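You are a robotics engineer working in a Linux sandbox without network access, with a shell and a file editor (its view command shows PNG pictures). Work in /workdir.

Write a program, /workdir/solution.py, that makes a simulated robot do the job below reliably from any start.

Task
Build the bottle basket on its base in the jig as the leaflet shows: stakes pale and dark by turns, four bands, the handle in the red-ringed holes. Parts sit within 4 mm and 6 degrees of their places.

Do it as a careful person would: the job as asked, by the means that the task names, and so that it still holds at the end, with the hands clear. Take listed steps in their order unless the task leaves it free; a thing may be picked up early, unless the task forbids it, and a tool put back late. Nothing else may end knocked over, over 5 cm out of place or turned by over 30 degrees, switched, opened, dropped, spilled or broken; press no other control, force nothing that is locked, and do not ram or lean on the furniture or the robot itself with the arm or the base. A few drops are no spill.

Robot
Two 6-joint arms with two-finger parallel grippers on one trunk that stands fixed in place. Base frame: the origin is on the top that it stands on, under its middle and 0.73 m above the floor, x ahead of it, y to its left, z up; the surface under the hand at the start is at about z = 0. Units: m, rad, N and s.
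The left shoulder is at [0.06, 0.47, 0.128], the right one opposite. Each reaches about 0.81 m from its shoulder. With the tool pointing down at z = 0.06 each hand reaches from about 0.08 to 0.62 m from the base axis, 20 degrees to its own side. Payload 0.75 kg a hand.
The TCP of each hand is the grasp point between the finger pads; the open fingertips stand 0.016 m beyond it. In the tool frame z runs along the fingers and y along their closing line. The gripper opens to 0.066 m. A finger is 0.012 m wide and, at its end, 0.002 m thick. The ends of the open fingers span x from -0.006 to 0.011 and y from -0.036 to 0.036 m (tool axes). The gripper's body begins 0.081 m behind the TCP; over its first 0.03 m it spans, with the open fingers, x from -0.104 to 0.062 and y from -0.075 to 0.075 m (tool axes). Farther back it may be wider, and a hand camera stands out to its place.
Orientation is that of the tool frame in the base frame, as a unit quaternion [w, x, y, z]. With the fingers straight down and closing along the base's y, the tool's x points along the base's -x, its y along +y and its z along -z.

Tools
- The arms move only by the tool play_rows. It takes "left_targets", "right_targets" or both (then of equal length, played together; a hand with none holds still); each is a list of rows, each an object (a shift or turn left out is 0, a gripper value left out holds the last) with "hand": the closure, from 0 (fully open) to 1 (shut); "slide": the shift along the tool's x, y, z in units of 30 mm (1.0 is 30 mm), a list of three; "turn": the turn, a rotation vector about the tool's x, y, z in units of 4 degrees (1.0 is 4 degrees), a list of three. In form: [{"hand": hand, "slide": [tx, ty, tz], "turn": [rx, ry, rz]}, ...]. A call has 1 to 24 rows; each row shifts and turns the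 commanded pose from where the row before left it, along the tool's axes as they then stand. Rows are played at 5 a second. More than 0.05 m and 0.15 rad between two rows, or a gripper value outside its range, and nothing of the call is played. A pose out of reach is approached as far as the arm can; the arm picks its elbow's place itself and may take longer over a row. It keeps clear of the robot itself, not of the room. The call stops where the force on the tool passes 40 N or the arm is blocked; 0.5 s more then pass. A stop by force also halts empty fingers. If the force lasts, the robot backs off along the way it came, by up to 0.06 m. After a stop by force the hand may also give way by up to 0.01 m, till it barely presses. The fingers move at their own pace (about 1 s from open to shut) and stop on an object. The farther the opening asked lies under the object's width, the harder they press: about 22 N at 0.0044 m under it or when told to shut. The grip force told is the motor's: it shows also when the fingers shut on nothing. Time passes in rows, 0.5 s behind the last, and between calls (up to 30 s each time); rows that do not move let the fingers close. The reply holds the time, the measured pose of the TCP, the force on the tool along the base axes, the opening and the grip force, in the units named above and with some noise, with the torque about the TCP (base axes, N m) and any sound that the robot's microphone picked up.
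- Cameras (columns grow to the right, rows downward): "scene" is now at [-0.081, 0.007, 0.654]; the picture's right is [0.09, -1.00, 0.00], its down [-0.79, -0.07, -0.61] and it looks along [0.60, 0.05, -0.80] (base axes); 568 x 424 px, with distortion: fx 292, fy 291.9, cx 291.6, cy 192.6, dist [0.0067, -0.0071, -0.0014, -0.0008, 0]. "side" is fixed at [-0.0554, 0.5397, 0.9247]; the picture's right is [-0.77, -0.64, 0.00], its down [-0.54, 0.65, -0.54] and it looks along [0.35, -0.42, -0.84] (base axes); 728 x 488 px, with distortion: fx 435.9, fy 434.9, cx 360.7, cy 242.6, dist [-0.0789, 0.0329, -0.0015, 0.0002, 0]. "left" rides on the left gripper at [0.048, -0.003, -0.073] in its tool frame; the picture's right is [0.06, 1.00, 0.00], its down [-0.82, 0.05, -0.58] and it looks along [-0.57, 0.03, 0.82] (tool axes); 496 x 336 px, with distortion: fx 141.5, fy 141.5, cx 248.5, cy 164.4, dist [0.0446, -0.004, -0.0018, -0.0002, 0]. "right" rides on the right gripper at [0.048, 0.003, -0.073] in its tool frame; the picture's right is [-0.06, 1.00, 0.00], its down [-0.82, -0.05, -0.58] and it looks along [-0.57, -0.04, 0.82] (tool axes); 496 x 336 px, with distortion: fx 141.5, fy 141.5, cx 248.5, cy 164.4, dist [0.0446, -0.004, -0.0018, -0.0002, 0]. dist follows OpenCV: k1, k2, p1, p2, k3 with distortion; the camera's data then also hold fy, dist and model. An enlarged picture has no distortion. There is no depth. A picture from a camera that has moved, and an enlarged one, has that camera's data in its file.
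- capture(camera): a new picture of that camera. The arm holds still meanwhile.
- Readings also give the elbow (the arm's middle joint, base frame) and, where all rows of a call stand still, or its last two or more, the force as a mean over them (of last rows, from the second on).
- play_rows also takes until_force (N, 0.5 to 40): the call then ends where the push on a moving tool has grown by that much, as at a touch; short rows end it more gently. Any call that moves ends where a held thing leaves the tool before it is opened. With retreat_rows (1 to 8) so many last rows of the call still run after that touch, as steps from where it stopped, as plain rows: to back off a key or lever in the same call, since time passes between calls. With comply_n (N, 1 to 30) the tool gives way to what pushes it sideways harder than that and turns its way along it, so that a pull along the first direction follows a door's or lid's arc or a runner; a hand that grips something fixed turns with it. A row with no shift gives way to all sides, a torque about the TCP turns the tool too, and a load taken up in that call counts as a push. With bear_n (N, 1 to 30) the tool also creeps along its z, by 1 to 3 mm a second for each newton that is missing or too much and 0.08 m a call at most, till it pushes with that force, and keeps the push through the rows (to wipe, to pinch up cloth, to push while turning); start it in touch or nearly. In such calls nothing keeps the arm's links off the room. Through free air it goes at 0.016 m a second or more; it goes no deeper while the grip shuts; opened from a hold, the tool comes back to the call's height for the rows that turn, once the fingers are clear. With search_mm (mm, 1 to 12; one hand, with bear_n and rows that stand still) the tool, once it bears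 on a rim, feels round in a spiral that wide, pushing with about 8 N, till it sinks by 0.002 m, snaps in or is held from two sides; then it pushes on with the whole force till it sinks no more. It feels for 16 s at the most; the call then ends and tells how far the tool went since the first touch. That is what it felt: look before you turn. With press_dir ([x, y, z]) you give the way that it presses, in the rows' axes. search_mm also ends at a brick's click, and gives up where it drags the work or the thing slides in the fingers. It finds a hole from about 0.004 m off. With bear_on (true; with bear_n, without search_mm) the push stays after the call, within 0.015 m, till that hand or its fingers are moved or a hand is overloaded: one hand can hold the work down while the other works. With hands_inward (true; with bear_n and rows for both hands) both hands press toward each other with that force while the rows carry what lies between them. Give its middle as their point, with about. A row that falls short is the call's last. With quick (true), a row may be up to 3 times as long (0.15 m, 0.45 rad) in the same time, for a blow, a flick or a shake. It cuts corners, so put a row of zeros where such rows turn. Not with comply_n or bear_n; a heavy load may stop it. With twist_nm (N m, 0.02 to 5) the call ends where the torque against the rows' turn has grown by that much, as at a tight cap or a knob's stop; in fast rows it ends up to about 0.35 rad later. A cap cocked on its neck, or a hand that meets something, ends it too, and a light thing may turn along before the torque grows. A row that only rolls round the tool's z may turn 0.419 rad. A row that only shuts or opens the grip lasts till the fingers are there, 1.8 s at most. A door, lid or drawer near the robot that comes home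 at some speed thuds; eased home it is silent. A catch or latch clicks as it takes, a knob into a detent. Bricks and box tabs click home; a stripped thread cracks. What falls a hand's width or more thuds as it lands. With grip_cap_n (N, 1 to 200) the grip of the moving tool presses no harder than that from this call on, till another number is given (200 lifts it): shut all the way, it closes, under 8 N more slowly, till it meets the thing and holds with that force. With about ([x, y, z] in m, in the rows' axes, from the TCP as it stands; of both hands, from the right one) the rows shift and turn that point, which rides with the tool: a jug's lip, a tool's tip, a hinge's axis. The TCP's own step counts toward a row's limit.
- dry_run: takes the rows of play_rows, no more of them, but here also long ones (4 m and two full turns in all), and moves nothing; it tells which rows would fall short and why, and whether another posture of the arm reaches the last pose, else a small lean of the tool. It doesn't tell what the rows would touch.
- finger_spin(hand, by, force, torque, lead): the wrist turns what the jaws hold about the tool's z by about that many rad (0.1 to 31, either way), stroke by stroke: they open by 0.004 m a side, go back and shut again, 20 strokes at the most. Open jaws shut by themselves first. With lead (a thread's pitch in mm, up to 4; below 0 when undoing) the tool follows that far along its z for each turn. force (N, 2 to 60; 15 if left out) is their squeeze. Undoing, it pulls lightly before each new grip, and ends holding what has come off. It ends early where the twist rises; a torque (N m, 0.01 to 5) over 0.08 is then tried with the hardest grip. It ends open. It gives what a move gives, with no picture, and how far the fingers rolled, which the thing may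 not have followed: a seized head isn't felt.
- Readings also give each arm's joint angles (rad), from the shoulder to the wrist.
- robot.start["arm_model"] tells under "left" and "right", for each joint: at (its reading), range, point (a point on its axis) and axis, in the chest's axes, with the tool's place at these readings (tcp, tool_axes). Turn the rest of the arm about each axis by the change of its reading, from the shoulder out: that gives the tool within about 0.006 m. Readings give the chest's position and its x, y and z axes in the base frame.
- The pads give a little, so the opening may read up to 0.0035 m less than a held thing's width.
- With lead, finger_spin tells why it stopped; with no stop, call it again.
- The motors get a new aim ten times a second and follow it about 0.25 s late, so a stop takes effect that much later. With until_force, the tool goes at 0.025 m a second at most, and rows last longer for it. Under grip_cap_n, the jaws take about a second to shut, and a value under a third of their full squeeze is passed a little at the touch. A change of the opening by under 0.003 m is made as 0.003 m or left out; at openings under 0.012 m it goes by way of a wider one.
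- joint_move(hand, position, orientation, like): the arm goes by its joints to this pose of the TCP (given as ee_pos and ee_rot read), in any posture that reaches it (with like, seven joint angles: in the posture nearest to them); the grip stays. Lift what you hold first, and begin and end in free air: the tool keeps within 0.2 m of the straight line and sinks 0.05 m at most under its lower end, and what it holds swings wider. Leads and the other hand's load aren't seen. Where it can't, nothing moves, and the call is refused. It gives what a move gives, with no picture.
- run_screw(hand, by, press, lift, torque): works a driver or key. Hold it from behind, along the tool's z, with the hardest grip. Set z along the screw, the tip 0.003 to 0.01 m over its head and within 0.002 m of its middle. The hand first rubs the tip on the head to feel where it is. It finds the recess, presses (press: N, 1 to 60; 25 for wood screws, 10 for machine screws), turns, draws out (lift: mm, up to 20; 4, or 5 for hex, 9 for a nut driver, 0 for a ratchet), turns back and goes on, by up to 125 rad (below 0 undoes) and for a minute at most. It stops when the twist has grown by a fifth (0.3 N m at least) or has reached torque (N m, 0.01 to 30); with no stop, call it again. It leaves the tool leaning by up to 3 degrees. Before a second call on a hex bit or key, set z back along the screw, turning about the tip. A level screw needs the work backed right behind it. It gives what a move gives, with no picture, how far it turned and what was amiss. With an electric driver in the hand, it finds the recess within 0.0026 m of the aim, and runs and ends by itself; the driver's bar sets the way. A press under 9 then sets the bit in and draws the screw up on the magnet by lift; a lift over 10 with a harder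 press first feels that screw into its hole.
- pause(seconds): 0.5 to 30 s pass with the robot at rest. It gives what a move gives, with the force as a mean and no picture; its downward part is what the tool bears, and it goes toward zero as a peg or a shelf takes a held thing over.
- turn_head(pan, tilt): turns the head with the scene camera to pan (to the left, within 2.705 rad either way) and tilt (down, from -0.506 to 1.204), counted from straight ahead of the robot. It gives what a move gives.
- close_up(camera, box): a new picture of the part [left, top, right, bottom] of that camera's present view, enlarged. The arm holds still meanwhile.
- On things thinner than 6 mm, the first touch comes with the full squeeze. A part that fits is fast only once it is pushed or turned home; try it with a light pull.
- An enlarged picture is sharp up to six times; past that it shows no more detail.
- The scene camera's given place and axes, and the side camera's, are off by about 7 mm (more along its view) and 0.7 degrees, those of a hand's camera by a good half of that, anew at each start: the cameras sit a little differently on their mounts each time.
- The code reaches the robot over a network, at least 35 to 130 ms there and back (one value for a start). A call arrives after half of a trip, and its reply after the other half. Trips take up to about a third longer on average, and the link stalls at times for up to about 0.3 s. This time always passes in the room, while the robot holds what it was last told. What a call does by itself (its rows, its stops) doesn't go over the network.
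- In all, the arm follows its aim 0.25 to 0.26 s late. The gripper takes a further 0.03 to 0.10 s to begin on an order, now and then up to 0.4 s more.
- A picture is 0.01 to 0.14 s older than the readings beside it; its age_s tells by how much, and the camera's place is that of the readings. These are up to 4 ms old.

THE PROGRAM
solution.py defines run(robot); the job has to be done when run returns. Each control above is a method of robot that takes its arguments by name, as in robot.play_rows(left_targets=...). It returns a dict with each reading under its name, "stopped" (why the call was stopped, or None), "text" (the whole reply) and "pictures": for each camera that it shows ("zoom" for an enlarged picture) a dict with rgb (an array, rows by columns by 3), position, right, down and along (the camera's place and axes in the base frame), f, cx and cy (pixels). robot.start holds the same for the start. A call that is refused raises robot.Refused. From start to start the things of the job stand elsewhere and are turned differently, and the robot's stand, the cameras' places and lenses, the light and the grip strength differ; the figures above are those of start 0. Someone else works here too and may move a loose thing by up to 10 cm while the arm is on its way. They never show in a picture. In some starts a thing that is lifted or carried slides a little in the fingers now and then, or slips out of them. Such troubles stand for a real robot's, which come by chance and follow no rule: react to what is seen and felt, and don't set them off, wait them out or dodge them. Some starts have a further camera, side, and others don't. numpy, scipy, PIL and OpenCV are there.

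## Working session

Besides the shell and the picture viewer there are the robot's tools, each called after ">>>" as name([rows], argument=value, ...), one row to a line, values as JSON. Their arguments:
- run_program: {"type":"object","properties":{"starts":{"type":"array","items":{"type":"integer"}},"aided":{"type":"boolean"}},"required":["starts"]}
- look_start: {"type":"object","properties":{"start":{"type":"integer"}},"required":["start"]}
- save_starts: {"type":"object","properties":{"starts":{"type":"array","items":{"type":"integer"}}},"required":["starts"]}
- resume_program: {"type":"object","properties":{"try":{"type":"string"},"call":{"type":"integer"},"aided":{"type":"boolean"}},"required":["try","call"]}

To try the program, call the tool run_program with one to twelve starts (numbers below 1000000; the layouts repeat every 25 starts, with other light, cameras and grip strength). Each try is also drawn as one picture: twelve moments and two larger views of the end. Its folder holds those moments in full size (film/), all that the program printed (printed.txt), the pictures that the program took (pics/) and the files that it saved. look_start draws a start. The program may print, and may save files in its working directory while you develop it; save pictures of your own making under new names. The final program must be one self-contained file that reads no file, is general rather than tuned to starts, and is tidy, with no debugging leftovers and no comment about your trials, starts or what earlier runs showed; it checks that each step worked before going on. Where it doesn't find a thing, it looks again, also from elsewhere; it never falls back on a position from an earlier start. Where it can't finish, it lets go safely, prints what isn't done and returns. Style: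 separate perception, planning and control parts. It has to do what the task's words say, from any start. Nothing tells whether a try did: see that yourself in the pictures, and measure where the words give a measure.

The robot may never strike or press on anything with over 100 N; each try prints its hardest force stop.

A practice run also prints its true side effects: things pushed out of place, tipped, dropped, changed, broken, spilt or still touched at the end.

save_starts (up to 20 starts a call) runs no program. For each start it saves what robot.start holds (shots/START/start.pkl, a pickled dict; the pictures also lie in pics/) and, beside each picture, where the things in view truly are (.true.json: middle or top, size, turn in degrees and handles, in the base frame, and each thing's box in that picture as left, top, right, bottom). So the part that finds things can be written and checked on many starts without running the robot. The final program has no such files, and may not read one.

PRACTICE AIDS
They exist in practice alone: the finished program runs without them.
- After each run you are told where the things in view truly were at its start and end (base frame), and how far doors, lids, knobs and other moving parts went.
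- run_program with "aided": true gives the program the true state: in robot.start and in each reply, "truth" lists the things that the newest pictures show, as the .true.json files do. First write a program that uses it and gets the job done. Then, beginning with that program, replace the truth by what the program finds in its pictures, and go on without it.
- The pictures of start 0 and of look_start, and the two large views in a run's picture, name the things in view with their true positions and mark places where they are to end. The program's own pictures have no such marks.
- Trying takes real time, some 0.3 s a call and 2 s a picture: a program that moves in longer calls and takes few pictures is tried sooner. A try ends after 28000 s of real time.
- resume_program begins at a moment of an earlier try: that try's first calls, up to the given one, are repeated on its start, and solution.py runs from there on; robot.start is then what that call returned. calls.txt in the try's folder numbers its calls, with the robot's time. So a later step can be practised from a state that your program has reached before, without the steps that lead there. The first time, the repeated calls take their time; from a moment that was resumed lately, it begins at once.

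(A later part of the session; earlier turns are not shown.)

```bash
cd /workdir && cat src/20_calibration.py src/30_perception_base.py
```

```text
# ======================================================================================
# Calibration
# ======================================================================================

MARK_NOISE = 0.00015            # of a hole's measured centre


def mark_errors(view, frame, marks, seen):
    """How far the marks lie from where they were seen, in units of the noise."""
    distance = np.linalg.norm(marks - view.eye, axis=1, keepdims=True)
    error = (view.project(marks, frame) - view.project(seen)) / view.focal * distance / MARK_NOISE
    return softened(error.ravel())


def softened(error):
    """Errors rescaled so that far outliers weigh little in a least-squares fit."""
    return np.sign(error) * np.sqrt(9.0 * np.log1p(error * error / 9.0))


class ArmModel:
    """Where a hand and its camera truly are for given joint readings.

    The unknowns are the joints' zero errors, the sag of shoulder and elbow, the camera's seat
    and the place of the arm's stand. Each picture of known marks refines them.
    """

    PRIOR = np.r_[[0.02] * 3, [0.05] * 3, [0.02] * 2, [0.004] * 3, [0.008] * 3,
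                  0.008, 0.008, 0.002, 0.003, 0.003, 0.01]
    PLAY = np.r_[[0.0003] * 3, [0.001] * 3]      # what is left unexplained in any one posture

    def __init__(self, kinematics, camera_seat):
        self.kinematics = kinematics
        self.camera_seat = camera_seat
        self.values = np.zeros(len(self.PRIOR))
        self.weight = np.diag(1 / self.PRIOR)    # square root of the information matrix
        self.play = np.zeros(6)

    def tool(self, joints, values=None, play=None):
        values = self.values if values is None else values
        points = self.kinematics.skeleton(joints)[0]
        levers = np.linalg.norm((points[4] - points[1:3])[:, :2], axis=1)
        bent = joints + values[:6]
        bent[1:3] += values[6:8] * (levers - (0.45, 0.3))
        stand = pose(self.kinematics.shoulder)
        placed = stand @ small_pose(values[14:20]) @ inverse(stand) @ self.kinematics.forward(bent)
        return placed @ small_pose(self.play if play is None else play)

    def seat(self, values=None):
        """The camera's pose in the tool frame."""
        return self.camera_seat @ small_pose((self.values if values is None else values)[8:14])

    def joints_for(self, target, seed):
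        """The readings at which the tool is truly at the target, or None."""
        joints = np.array(seed, float)
        for _ in range(3):
            wanted = self.kinematics.forward(joints) @ inverse(self.tool(joints)) @ target
            joints = self.kinematics.solve(wanted, joints)
            if joints is None:
                return None
        return joints

    def learn(self, joints, view, marks, seen, keep=True):
        """Fits the model to marks seen by the hand camera; returns the corrected view."""
        count = len(self.values)

        def camera(x):
            return self.tool(joints, x[:count], x[count:]) @ self.seat(x[:count])

        def errors(x):
            return np.r_[self.weight @ (x[:count] - self.values), x[count:] / self.PLAY,
                         mark_errors(view, camera(x), marks, seen)]

        fit = least_squares(errors, np.r_[self.values, self.play], x_scale=0.001, max_nfev=30)
        if keep:
            covariance = np.linalg.inv(fit.jac.T @ fit.jac)[:count, :count]
            self.weight = np.linalg.cholesky(np.linalg.inv(covariance)).T
            self.values, self.play = fit.x[:count], fit.x[count:]
        return view.placed(camera(fit.x))


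def fit_fixed_camera(view, marks, seen):
    """The view moved so that the marks appear where they were seen."""
    def errors(x):
        return np.r_[x / np.r_[[0.03] * 3, [0.012] * 3],
                     mark_errors(view, view.frame @ small_pose(x), marks, seen)]
    return view.placed(view.frame @ small_pose(least_squares(errors, np.zeros(6), x_scale=0.001).x))


# ======================================================================================
# Perception: the base and its holes
# ======================================================================================

@dataclass
class Base:
    centre: np.ndarray
    angle: float                # of hole 0, a red-ringed one

    @property
    def holes(self):
        return circle(at_height(self.centre, HOLE_PLANE), HOLE_CIRCLE, HOLE_COUNT, self.angle)

    @property
    def outline(self):
        return circle(at_height(self.centre, BASE_TOP), BASE_RADIUS + 0.008)


def disc_kernel(inner, outer):
    ticks = np.arange(-int(outer), int(outer) + 1)
    radius = np.hypot(*np.meshgrid(ticks, ticks))
    kernel = ((radius >= inner) & (radius <= outer)).astype(np.float32)
    return kernel / kernel.sum()


def mean_around(image, inner, outer):
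    return cv2.filter2D(image.astype(np.float32), -1, disc_kernel(inner, outer))


def redness(colours):
    return np.log((colours[..., 0] + 8) / (colours[..., 1] + 8))


def best_peaks(score, count, apart):
    """The indices of the highest local maxima of an array."""
    peaks = np.argwhere(score == ndimage.maximum_filter(score, size=apart))
    return [tuple(p) for p in peaks[np.argsort(-score[tuple(peaks.T)])[:count]]]


def base_candidates(view, step=0.004):
    """Places on the table that look like the brown disc on its paler jig, best first."""
    grid = level_grid([0.3, 0.0, BASE_TOP], 0.5, step)
    red = redness(view.colours(grid)) * view.shows(grid)
    radius = BASE_RADIUS / step
    score = mean_around(np.minimum(red, 0.6), 0, 0.85 * radius) \
        - 0.5 * mean_around(np.clip(red, 0, 0.6), 1.15 * radius, 1.3 * radius)
    return [grid[p] for p in best_peaks(score, 3, int(radius))]


def match_hole_ring(view, centre, angles, step=0.001):
    """Searches the base's plane for the ring of holes. Returns its holes as seen, and a score."""
    grid = level_grid(at_height(centre, HOLE_PLANE), 0.11, step)
    colours = view.colours(grid)
    around = mean_around(colours[..., 0], 5.5, 7.5)
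    dark = np.clip(1 - mean_around(colours[..., 0], 0, 2.8) / (around + 5), 0, 0.6) * view.shows(grid)
    dark = cv2.GaussianBlur(cv2.dilate(dark.astype(np.float32), np.ones((3, 3))), (0, 0), 1.2)
    red = redness(colours)
    ringed = np.clip(mean_around(red, 5, 7) - mean_around(red, 9, 12), 0, 0.3) * (dark > 0.2)
    ringed = cv2.dilate(ringed.astype(np.float32), np.ones((5, 5)))
    middle, reach = len(grid) // 2, 42
    best = (-1.0, None)
    for angle, scale in itertools.product(angles, (0.93, 0.965, 1.0, 1.035, 1.07)):
        offsets = circle((0, 0, 0), HOLE_CIRCLE * scale, HOLE_COUNT, angle)
        windows = [np.s_[i - reach:i + reach + 1, j - reach:j + reach + 1]
                   for i, j in middle + np.round(offsets[:, :2] / step).astype(int)]
        score = sum(dark[w] for w in windows) + 3 * sum(ringed[windows[k]] for k in HANDLE_HOLES)
        i, j = np.unravel_index(score.argmax(), score.shape)
        if score[i, j] > best[0]:
            best = (score[i, j], grid[middle + i - reach, middle + j - reach] + offsets)
    return best[1], best[0] / HOLE_COUNT


def locate_hole(view, guess, tolerance, step=0.00025):
    """The centre of the round, dark bore near the guess, or None."""
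    grid = level_grid(guess, HOLE_RADIUS + tolerance + 0.002, step)
    red = cv2.GaussianBlur(view.colours(grid)[..., 0], (0, 0), 1.0)
    wood, bore = np.percentile(red, 65), np.percentile(red, 4)
    if bore > 0.5 * wood:
        return None
    limit = 0.62 * bore + 0.38 * wood
    labels, count = ndimage.label(ndimage.binary_fill_holes(red < limit))
    for label in range(1, count + 1):
        blob = labels == label
        points = grid[blob]
        area = len(points) * step ** 2 / (np.pi * HOLE_RADIUS ** 2)
        if not 0.6 < area < 1.4 or not view.shows(points, margin=2).all():
            continue
        centre = points.mean(0)
        roundness = np.linalg.norm(points - centre, axis=1).max() / (HOLE_RADIUS * np.sqrt(area))
        if roundness < 1.2 and np.linalg.norm(centre - guess) < tolerance:
            return centre
    return None


def locate_holes(view, holes, guesses, tolerance):
    """Those of the holes that show near their guesses, and where they show."""
    found = [(hole, locate_hole(view, guess, tolerance)) for hole, guess in zip(holes, guesses)]
    found = [(hole, seen) for hole, seen in found if seen is not None]
    return np.array([f[0] for f in found]).reshape(-1, 3), np.array([f[1] for f in found]).reshape(-1, 3)


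def find_base(view, guess):
    """The base in an enlarged picture and the camera levelled by it, or None."""
    ring, score = match_hole_ring(view, guess, np.radians(np.arange(0, 180, 2.5)))
    if score < 0.3:
        return None
    base = Base(at_height(ring.mean(0), BASE_TOP), bearing(ring[0] - ring[8]))
    marks, seen = locate_holes(view, base.holes, ring, 0.005)
    if len(marks) < 12:
        return None
    return base, fit_fixed_camera(view, marks, seen)
```

```bash
cd /workdir && cat xlib.py xservo.py b.sh mont.py t1.py; cat old/e5.py 2>/dev/null || ls old
```

```text
import numpy as np, cv2, time, pickle
from scipy.spatial.transform import Rotation as R
np.set_printoptions(precision=4, suppress=True, linewidth=160)
def q2R(q): return R.from_quat([q[1],q[2],q[3],q[0]])
def R2q(r):
    q=r.as_quat(); return [float(q[3]),float(q[0]),float(q[1]),float(q[2])]
DOWN=q2R([0,0,1,0])
def down(yaw): return R.from_euler('z',yaw,degrees=True)*DOWN
LOG=[]
class X:
    def __init__(s,robot):
        s.r=robot; s.last=robot.start; s.cmd={}
        for h in ('left','right'): s.cmd[h]=(np.array(s.last[h+'_ee_pos']),q2R(s.last[h+'_ee_rot']))
    def pos(s,h): return np.array(s.last[h+'_ee_pos'])
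    def rot(s,h): return q2R(s.last[h+'_ee_rot'])
    def note(s,tag,r,h=None):
        if 'left_ee_pos' in r: s.last=r
        LOG.append((tag,{k:v for k,v in r.items() if k!='pictures'},{k:(v[0].copy(),v[1].as_quat()) for k,v in s.cmd.items()},{k:{a:b for a,b in v.items() if a!='rgb'} for k,v in r.get('pictures',{}).items()}))
        if h and not getattr(s,'quiet',False): print(tag,'t',r['clock'],'pos',s.pos(h),'err mm',((s.pos(h)-s.cmd[h][0])*1000).round(1),'deg',np.degrees((s.rot(h)*s.cmd[h][1].inv()).as_rotvec()).round(1),'F',r[h+'_contact_force'],'op',r[h+'_opening'],r[h+'_gripper_force'],r['stopped'] or '', list(r.get('pictures',{})) or '')
    def jm(s,h,p,rot,**k):
        r=s.r.joint_move(hand=h,position=[float(v) for v in p],orientation=R2q(rot),**k); s.cmd[h]=(np.array(p,float),rot); s.note('jm',r,h); return r
    def move(s,h,p=None,rot=None,d=None,step=0.03,hand=None,hold=0,tag='mv',n=None,**k):
        p0,r0=s.cmd[h]
        p=p0+np.array(d) if d is not None else (p0 if p is None else np.array(p,float)); rot=r0 if rot is None else rot
        rv=(r0.inv()*rot).as_rotvec()
        n=n or int(max(1,np.ceil(np.linalg.norm(p-p0)/step),np.ceil(np.linalg.norm(rv)/0.14)))
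        rows=[]
        for i in range(n):
            ri=r0*R.from_rotvec(rv*i/n)
            row={'slide':[float(v) for v in ri.inv().apply((p-p0)/n)/0.03],'turn':[float(v) for v in np.degrees(rv/n)/4]}
            if hand is not None: row['hand']=hand
            rows.append(row)
        rows+=[{'slide':[0,0,0]}]*hold
        for i in range(0,len(rows),24): r=s.r.play_rows(**{h+'_targets':rows[i:i+24]},**k)
        s.cmd[h]=(p,rot); s.note(tag,r,h); return r
    def grip(s,h,v,**k):
        r=s.r.play_rows(**{h+'_targets':[{'hand':v}]},**k); s.note('grip',r,h); return r
    def cap(s,c,name):
        r=s.r.capture(camera=c); s.note(name,r); p=r['pictures'][c]; cv2.imwrite(name+'.png',p['rgb'][:,:,::-1]); return p
    def zoom(s,c,box,name):
        r=s.r.close_up(camera=c,box=[float(b) for b in box]); s.note(name,r); p=r['pictures']['zoom']; cv2.imwrite(name+'.png',p['rgb'][:,:,::-1]); return p
    def done(s): pickle.dump(LOG,open('log.pkl','wb'))
def proj(p,X):
    d=np.atleast_2d(X)-p['position']; c=np.stack([d@p['right'],d@p['down'],d@p['along']],1)
    return c[:,:2]/c[:,2:]*p['f']+[p['cx'],p['cy']]
def boxat(p,X,w,h=None):
    u=proj(p,X)[0]; h=h or w*p['rgb'].shape[0]/p['rgb'].shape[1]
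    return [u[0]-w/2,u[1]-h/2,u[0]+w/2,u[1]+h/2]
def ori(az,tilt): return R.from_euler('z',az,degrees=True)*R.from_euler('y',-tilt,degrees=True)*DOWN
SH={'left':np.array([0.06,0.47,0.128]),'right':np.array([0.06,-0.47,0.128])}
def azim(h,p): return np.degrees(np.arctan2(p[1]-SH[h][1],p[0]-SH[h][0]))
def ray(p,u):
    v=p['along']+p['right']*(u[0]-p['cx'])/p['f']+p['down']*(u[1]-p['cy'])/p['f']; return v/np.linalg.norm(v)
JI=[0,1,3,4,5,6]
class Arm:
    def __init__(s,x,h):
        s.x=x;s.h=h;s.k=Kin(x.r.start['arm_model'][h])
        s.up=np.array([-5,-4,-12,-12,-2,-12])*1e-3; s.dn=np.array([6,22,12,12,12,15])*1e-3
        s.qc=s.q()
    def q(s):
        q=np.array(s.x.last[s.h+'_joint angles'])[JI]; x,r,J=s.k.fk(q,True)
        e=np.r_[s.x.pos(s.h)-x,(s.x.rot(s.h)*r.inv()).as_rotvec()]; W=np.diag([1/1e-4]*3+[1/1e-3]*3)
        return q+np.linalg.solve((W@J).T@(W@J)+np.eye(6)/7e-4**2,(W@J).T@W@e)
    def sync(s): s.qc=s.k.ik(*s.x.cmd[s.h],s.q())
    def step(s,qt,tol=0.0012,tag='sv',**k):
        s.sync(); q=s.q(); d=qt-q; e=q-s.qc
        want=np.where(d>0,np.minimum(s.up,e),np.maximum(s.dn,e)); qc=np.where(abs(d)>tol,qt-want,s.qc)
        p,r=s.k.fk(qc); out=s.x.move(s.h,p,r,tag=tag,**k); s.qc=qc; q1=s.q(); e1=q1-qc
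        mv=q1-q
        s.up=np.where((d>tol)&((mv>0.001)|(e1<s.up)),e1,s.up); s.dn=np.where((d<-tol)&((mv<-0.001)|(e1>s.dn)),e1,s.dn)
        return out
    def servo(s,p,r,n=4,tag='sv',tolp=0.0005):
        for i in range(n):
            qt=s.k.ik(p,r,s.q()); s.x.quiet=True; s.step(qt,tag=tag); s.x.quiet=False
            ep=s.x.pos(s.h)-p; er=np.degrees((s.x.rot(s.h)*r.inv()).as_rotvec())
            print(' ',tag,i,(ep*1e3).round(1),er.round(1),((s.q()-qt)*1e3).round(0),end=';' )
            if np.abs(ep).max()<tolp and np.abs(er).max()<0.3: break
        print()
def camnow(x,h):
    S=x.r.start['pictures']; c=dict(S[h]); T=x.rot(h)*q2R(x.r.start[h+'_ee_rot']).inv()
    c['position']=T.apply(S[h]['position']-x.r.start[h+'_ee_pos'])+x.pos(h)
    for k in ('right','down','along'): c[k]=T.apply(S[h][k])
    return c
def fitbox(c,pts,m=3):
    H,W=c['rgb'].shape[:2]; u=proj(c,pts); lo=np.maximum(u.min(0)-m,0); hi=np.minimum(u.max(0)+m,[W,H]); return [lo[0],lo[1],hi[0],hi[1]]
def truth(x,name,near):
    t=[t for t in x.last['truth'] if name in t['name']]; t=min(t,key=lambda t:np.linalg.norm(np.array(t['centre'])-near)); return t['centre'],t['tilt'],t['yaw'],t['foot_top_z']
def jstep(A,dq,n=1,tag='j',**k):
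    A.sync(); p,r=A.k.fk(A.qc+np.array(dq)*1e-3); A.x.quiet=True; o=A.x.move(A.h,p,r,n=n,tag=tag,**k); A.x.quiet=False; A.sync(); return o
def jrows(A,qs,hand=None,**k):
    p0,r0=A.x.cmd[A.h]; rows=[]
    for q in qs:
        p,r=A.k.fk(q); rows.append({'slide':[float(v) for v in r0.inv().apply(p-p0)/0.03],'turn':[float(v) for v in np.degrees((r0.inv()*r).as_rotvec())/4]}); p0,r0=p,r
    o=A.x.r.play_rows(**{A.h+'_targets':rows},**k); A.x.cmd[A.h]=(p0,r0); A.x.note('rows',o); A.sync(); return o
def I(v,s=1e3): return ' '.join('%d'%round(a*s) for a in np.ravel(v))
(cat xlib.py; tail -n +2 kin.py; cat xservo.py; cat $1) > solution.py
import sys,glob
from PIL import Image, ImageDraw
def mont(files,out='v/a.png',cols=3,w=None,label=True):
    ims=[Image.open(f).convert('RGB') for f in files]
    if w: ims=[i.resize((w,int(i.height*w/i.width)),Image.LANCZOS) for i in ims]
    W=max(i.width for i in ims);H=max(i.height for i in ims)
    M=Image.new('RGB',(W*min(cols,len(ims)),H*((len(ims)+cols-1)//cols)))
    for k,(i,f) in enumerate(zip(ims,files)):
        if label: ImageDraw.Draw(i).text((3,3),f.split('/')[-1],fill=(255,0,255))
        M.paste(i,((k%cols)*W,(k//cols)*H))
    M.save(out)
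if __name__=='__main__':
    d=sys.argv[1]; cols=int(sys.argv[2]); w=int(sys.argv[3]) or None
    mont([f for n in sys.argv[4:] for f in sorted(glob.glob(f'{d}/{n}.png'))],cols=cols,w=w)
import sys,pickle,glob,time
for f in sorted(glob.glob('src/[123]0_*.py')): exec(open(f).read())
np.set_printoptions(precision=4, suppress=True, linewidth=160)
def load(d):
    L=pickle.load(open(d+'/log.pkl','rb')); out={}; last=None
    for tag,r,cmd,pics in L:
        if 'clock' in r: last=r
        if pics:
            p=dict(list(pics.values())[0]); im=cv2.imread(f'{d}/{tag}.png')
            if im is None: continue
            p['rgb']=im[:,:,::-1].copy(); p['read']=last; out[tag]=p
    return out
def readpose(r,h):
    w,x,y,z=r[h+'_ee_rot']; return pose(r[h+'_ee_pos'],Rotation.from_quat([x,y,z,w]).as_matrix())
if __name__=='__main__':
  out={}
  for s in (1,3,6,16):
    d=f'runs/008_start{s}'; P=load(d); Bc,am=pickle.load(open(d+'/B.pkl','rb')); st=pickle.load(open(f'shots/{s}/start.pkl','rb'))
    c=base_candidates(View(P['scene_full'])); t=time.time(); base,sv=find_base(View(P['sc_base']),c[0]); print(s,Bc,np.array(c)[:,:2].ravel(),base,np.degrees(turn_vector(sv.frame@inverse(sv.given))),sv.eye-sv.given[:3,3],time.time()-t)
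    for h in ('left','right'):
        K=Kinematics(am[h],pose([0,0,0.128])); seat=inverse(readpose(st,h))@View(st['pictures'][h]).given
        M=ArmModel(K,seat); E=[]; obs=[]
        for i in range(30):
            p=P[f'{h}_{i}']; v=View(p); q=K.solve(v.given@inverse(seat),np.array(p['read'][h+'_joint angles'])[K.JOINTS]); M.play[:]=0
            v=v.placed(M.tool(q)@M.seat())
            if i<3:
                ring,sc=match_hole_ring(v,base.centre,base.angle+np.radians(np.arange(-10,11,2.5))); m,seen=locate_holes(v,base.holes,ring,0.005); v=M.learn(q,v,m,seen,keep=False)
            m,seen=locate_holes(v,base.holes,base.holes,0.004); e=np.linalg.norm((seen-m).mean(0)); v2=M.learn(q,v,m,seen)
            m2,seen2=locate_holes(v2,base.holes,base.holes,0.004); E.append((len(m),e*1e3,np.sqrt(((m2-seen2)**2).sum(1).mean())*1e3)); obs.append((q,v2,m2,seen2))
            if i in(5,9): print('   ',i,(M.values*1e3).round(1)[8:14])
        E=np.array(E); print(h,'n',E[:,0].min(),E[:,0].mean().round(1),'pred err',' '.join('%.1f'%e for e in E[:,1]),'res %.2f'%E[:,2].mean()); print('   ',' '.join('%.1f'%v for v in M.values*1e3))
def run(robot):
    x=X(robot); S=robot.start['pictures']
    D=np.mean([t['centre'] for t in robot.start['truth'] if t['name']=='pale stake'],0)
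    B=np.array([D[0]-0.065,D[1]-0.2,0.026]); a=np.radians(np.arange(16)*22.5); ring=B+0.075*np.stack([np.cos(a),np.sin(a),0*a],1)
    x.quiet=True
    park={'left':[0.30,0.40,0.28],'right':[0.32,-0.36,0.30]}
    for h in park: x.move(h,p=x.pos(h)+[0,0,0.05]); x.move(h,p=park[h],rot=ori(azim(h,park[h]),20))
    x.cap('scene','scene_full'); x.zoom('scene',fitbox(S['scene'],ring,10),'sc_base')
    rng=np.random.default_rng(1)
    for h in ('right','left'):
        A=Arm(x,h); az0=azim(h,B); n=0; poses=[]
        while len(poses)<30:
            az=az0+rng.uniform(-50,50); t=rng.uniform(0,45); r=ori(az,t)
            d=r.apply([-np.tan(np.radians(rng.uniform(-2,18))),rng.uniform(-0.5,0.5),1.0]); z=rng.uniform(0.2,0.34)
            cam=B+d*(z-B[2])/d[2]; p=cam-r.apply([0.048,0,-0.073]); w=p-r.apply([0,0,0.2])
            if p[2]<0.17 or not 0.36<np.linalg.norm(w-SH[h])<0.57 or np.linalg.norm((p-B)[:2])>0.2 or abs(p[1]-B[1])>0.17 or p[0]>B[0]+0.07: continue
            q=A.k.ik(p,r,[np.radians(abs(az0)),0.3,1.3,0,1.0,0])
            if q[1]<-0.2 or q[4]<0.3 or abs(q[3])>1.3: continue
            poses.append((p,r))
        for i,(p,r) in enumerate(poses):
            if i==0: x.move(h,p=[p[0],p[1],0.27],rot=ori(az0,35))
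            x.move(h,p=p,rot=r,hand=0.0); x.zoom(h,fitbox(camnow(x,h),ring,6),'%s_%d'%(h,i))
        x.move(h,p=[p[0],p[1],0.27],rot=ori(az0,35)); x.move(h,p=park[h],rot=ori(azim(h,park[h]),20))
    pickle.dump((B,robot.start['arm_model']),open('B.pkl','wb'))
    x.done()
```

View /workdir/start0/pics/000_scene.png

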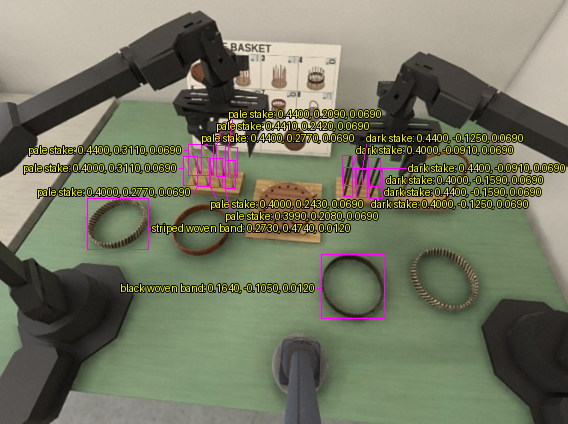

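View /workdir/start0/pics/000_side.png

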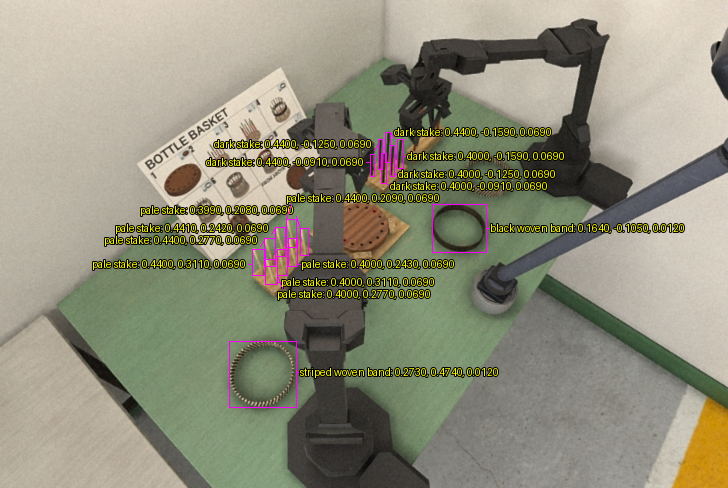

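```bash
cd /workdir && ls runs/003_start0 runs/005_start0 runs/008_start1 | head -150; cat old/e2.py old/e3.py
```

```text
runs/003_start0:
calls.txt
film
film.png
log.pkl
pics
printed.txt
r_base.png
r_base90.png
r_base_z.png
r_g100.png
r_g30.png
r_g60.png
r_g85.png
sc_base.png
sc_black.png
sc_dark.png
sc_hand.png
sc_hand90.png
sc_handle.png
sc_pale.png
si_base.png
si_black.png
si_dark.png
si_handle.png
si_pale.png
solution.py

runs/005_start0:
at_sc.png
at_z.png
calls.txt
film
film.png
grip_z.png
hov_full.png
hov_sc.png
hov_z.png
log.pkl
pics
pre_full.png
pre_z.png
printed.txt
right_0.png
right_1.png
right_2.png
right_3.png
right_4.png
right_5.png
right_6.png
right_7.png
right_8.png
right_9.png
solution.py
up_full.png
up_sc.png
up_z.png

runs/008_start1:
B.pkl
calls.txt
film
film.png
left_0.png
left_1.png
left_10.png
left_11.png
left_12.png
left_13.png
left_14.png
left_15.png
left_16.png
left_17.png
left_18.png
left_19.png
left_2.png
left_20.png
left_21.png
left_22.png
left_23.png
left_24.png
left_25.png
left_26.png
left_27.png
left_28.png
left_29.png
left_3.png
left_4.png
left_5.png
left_6.png
left_7.png
left_8.png
left_9.png
log.pkl
pics
printed.txt
right_0.png
right_1.png
right_10.png
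right_11.png
right_12.png
right_13.png
right_14.png
right_15.png
right_16.png
right_17.png
right_18.png
right_19.png
right_2.png
right_20.png
right_21.png
right_22.png
right_23.png
right_24.png
right_25.png
right_26.png
right_27.png
right_28.png
right_29.png
right_3.png
right_4.png
right_5.png
right_6.png
right_7.png
right_8.png
right_9.png
sc_base.png
scene_full.png
solution.py
def run(robot):
    x=X(robot); S=robot.start['pictures']
    B=np.array([0.355,0.06,0.026])
    def camnow(h):
        c=dict(S[h]); R0=q2R(robot.start[h+'_ee_rot']); T=x.rot(h)*R0.inv()
        c['position']=T.apply(S[h]['position']-robot.start[h+'_ee_pos'])+x.pos(h)
        for k in ('right','down','along'): c[k]=T.apply(S[h][k])
        return c
    def zb(h,name):
        c=camnow(h); a=np.radians(np.arange(16)*22.5); u=proj(c,B+0.075*np.stack([np.cos(a),np.sin(a),0*a],1))
        lo=np.maximum(u.min(0),0); hi=np.minimum(u.max(0),[495,335]); x.zoom(h,[lo[0],lo[1],hi[0],hi[1]],name)
    x.move('left',p=[0.25,0.35,0.25]); 
    for h in ('right','left'):
        az=azim(h,B); u=np.array([np.cos(np.radians(az)),np.sin(np.radians(az)),0])
        x.move(h,p=B+[0,0,0.19]-0.05*u,rot=ori(az,40),hand=0.7); 
        x.move(h,p=B+[0,0,0.13]+0.04*u); x.cap(h,h+'_full'); zb(h,h+'_0')
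        x.zoom('scene',boxat(S['scene'],B+[0,0,0.08],140),'sc_'+h)
        k=1
        for ax in range(3):
            for sg in (1,-1):
                for i in range(4):
                    d=[u,np.cross([0,0,1],u),np.array([0,0,1.])][ax]*sg*0.002; x.move(h,d=d,tag='s%d%+d'%(ax,sg)); 
                    if i%2: zb(h,h+'_%d'%k); k+=1
        for daz,t,dp in [(20,40,[0,0,0.13]),(-20,40,[0,0,0.13]),(0,40,[0,0,0.13]),(0,25,[0,0,0.13]),(0,55,[0,0,0.13])]:
            x.move(h,p=B+dp,rot=ori(az+daz,t)); zb(h,h+'_%d'%k); k+=1
        x.move(h,p=B+[0,0,0.19]-0.05*u,rot=ori(az,40))
        P=np.array([0.40,-0.159,0.18]) if h=='right' else np.array([0.40,0.311,0.18])
        az=azim(h,P); x.move(h,p=P,rot=ori(az,40)); x.cap(h,h+'_rack')
    x.done()
def run(robot):
    x=X(robot); S=robot.start['pictures']; h='right'; A=Arm(x,h)
    B=np.array([0.355,0.06,0.026]); a=np.radians(np.arange(16)*22.5); ring=B+0.066*np.stack([np.cos(a),np.sin(a),0*a],1)
    x.move('left',p=[0.25,0.35,0.25])
    az=azim(h,B); u=np.array([np.cos(np.radians(az)),np.sin(np.radians(az)),0]); r=ori(az,25)
    P=B+[0,0,0.13]-0.04*u
    x.move(h,p=P,rot=r,hand=0.65); A.servo(P,r)
    rng=np.random.default_rng(0)
    for i in range(10):
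        A.servo(P+rng.uniform(-0.003,0.003,3),r); x.zoom(h,fitbox(camnow(x,h),ring),'right_%d'%i)
    T=np.array([0.40,-0.091,0.132]); az=azim(h,T); r=ori(az,30)
    x.move(h,p=T+[0,0,0.05],rot=r); A.servo(T+[0,0,0.03],r); x.cap(h,'pre_full'); x.zoom(h,[180,60,320,190],'pre_z')
    A.servo(T+[0.001,0.001,-0.008],r); x.zoom(h,[180,80,320,210],'at_z'); x.zoom('scene',boxat(S['scene'],T-[0,0,0.04],94),'at_sc')
    x.grip(h,1.0); x.zoom(h,[180,80,320,210],'grip_z'); print(truth(x,'dark',T))
    A.servo(T+[0.001,0.001,0.03],r); x.cap(h,'up_full'); x.zoom(h,[160,0,340,200],'up_z'); x.zoom('scene',boxat(S['scene'],T-[0,0,0.04],94),'up_sc'); print(truth(x,'dark',T))
    Hh=B+0.058*np.array([np.cos(np.radians(-45)),np.sin(np.radians(-45)),0]); az=azim(h,Hh); r=ori(az,30)
    x.move(h,p=T+[-0.02,0.04,0.04]); x.move(h,p=Hh+[0,0,0.145],rot=r); A.servo(Hh+[0.001,0.001,0.128],r)
    x.cap(h,'hov_full'); x.zoom(h,fitbox(camnow(x,h),[Hh+[0.02,0.02,0],Hh-[0.02,0.02,0],Hh+[0,0,0.05]]),'hov_z'); x.zoom('scene',boxat(S['scene'],Hh+[0,0,0.04],94),'hov_sc'); print(Hh,truth(x,'dark',Hh))
    x.done()
```

```bash
cd /workdir && python3 mont.py runs/003_start0 3 520 sc_dark sc_pale sc_handle si_handle si_black sc_hand sc_hand90 si_dark sc_black && cp v/a.png v/b.png && python3 mont.py runs/005_start0 3 496 pre_full pre_z at_z at_sc up_full up_z hov_full hov_z hov_sc
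```

```text
(no output)
```

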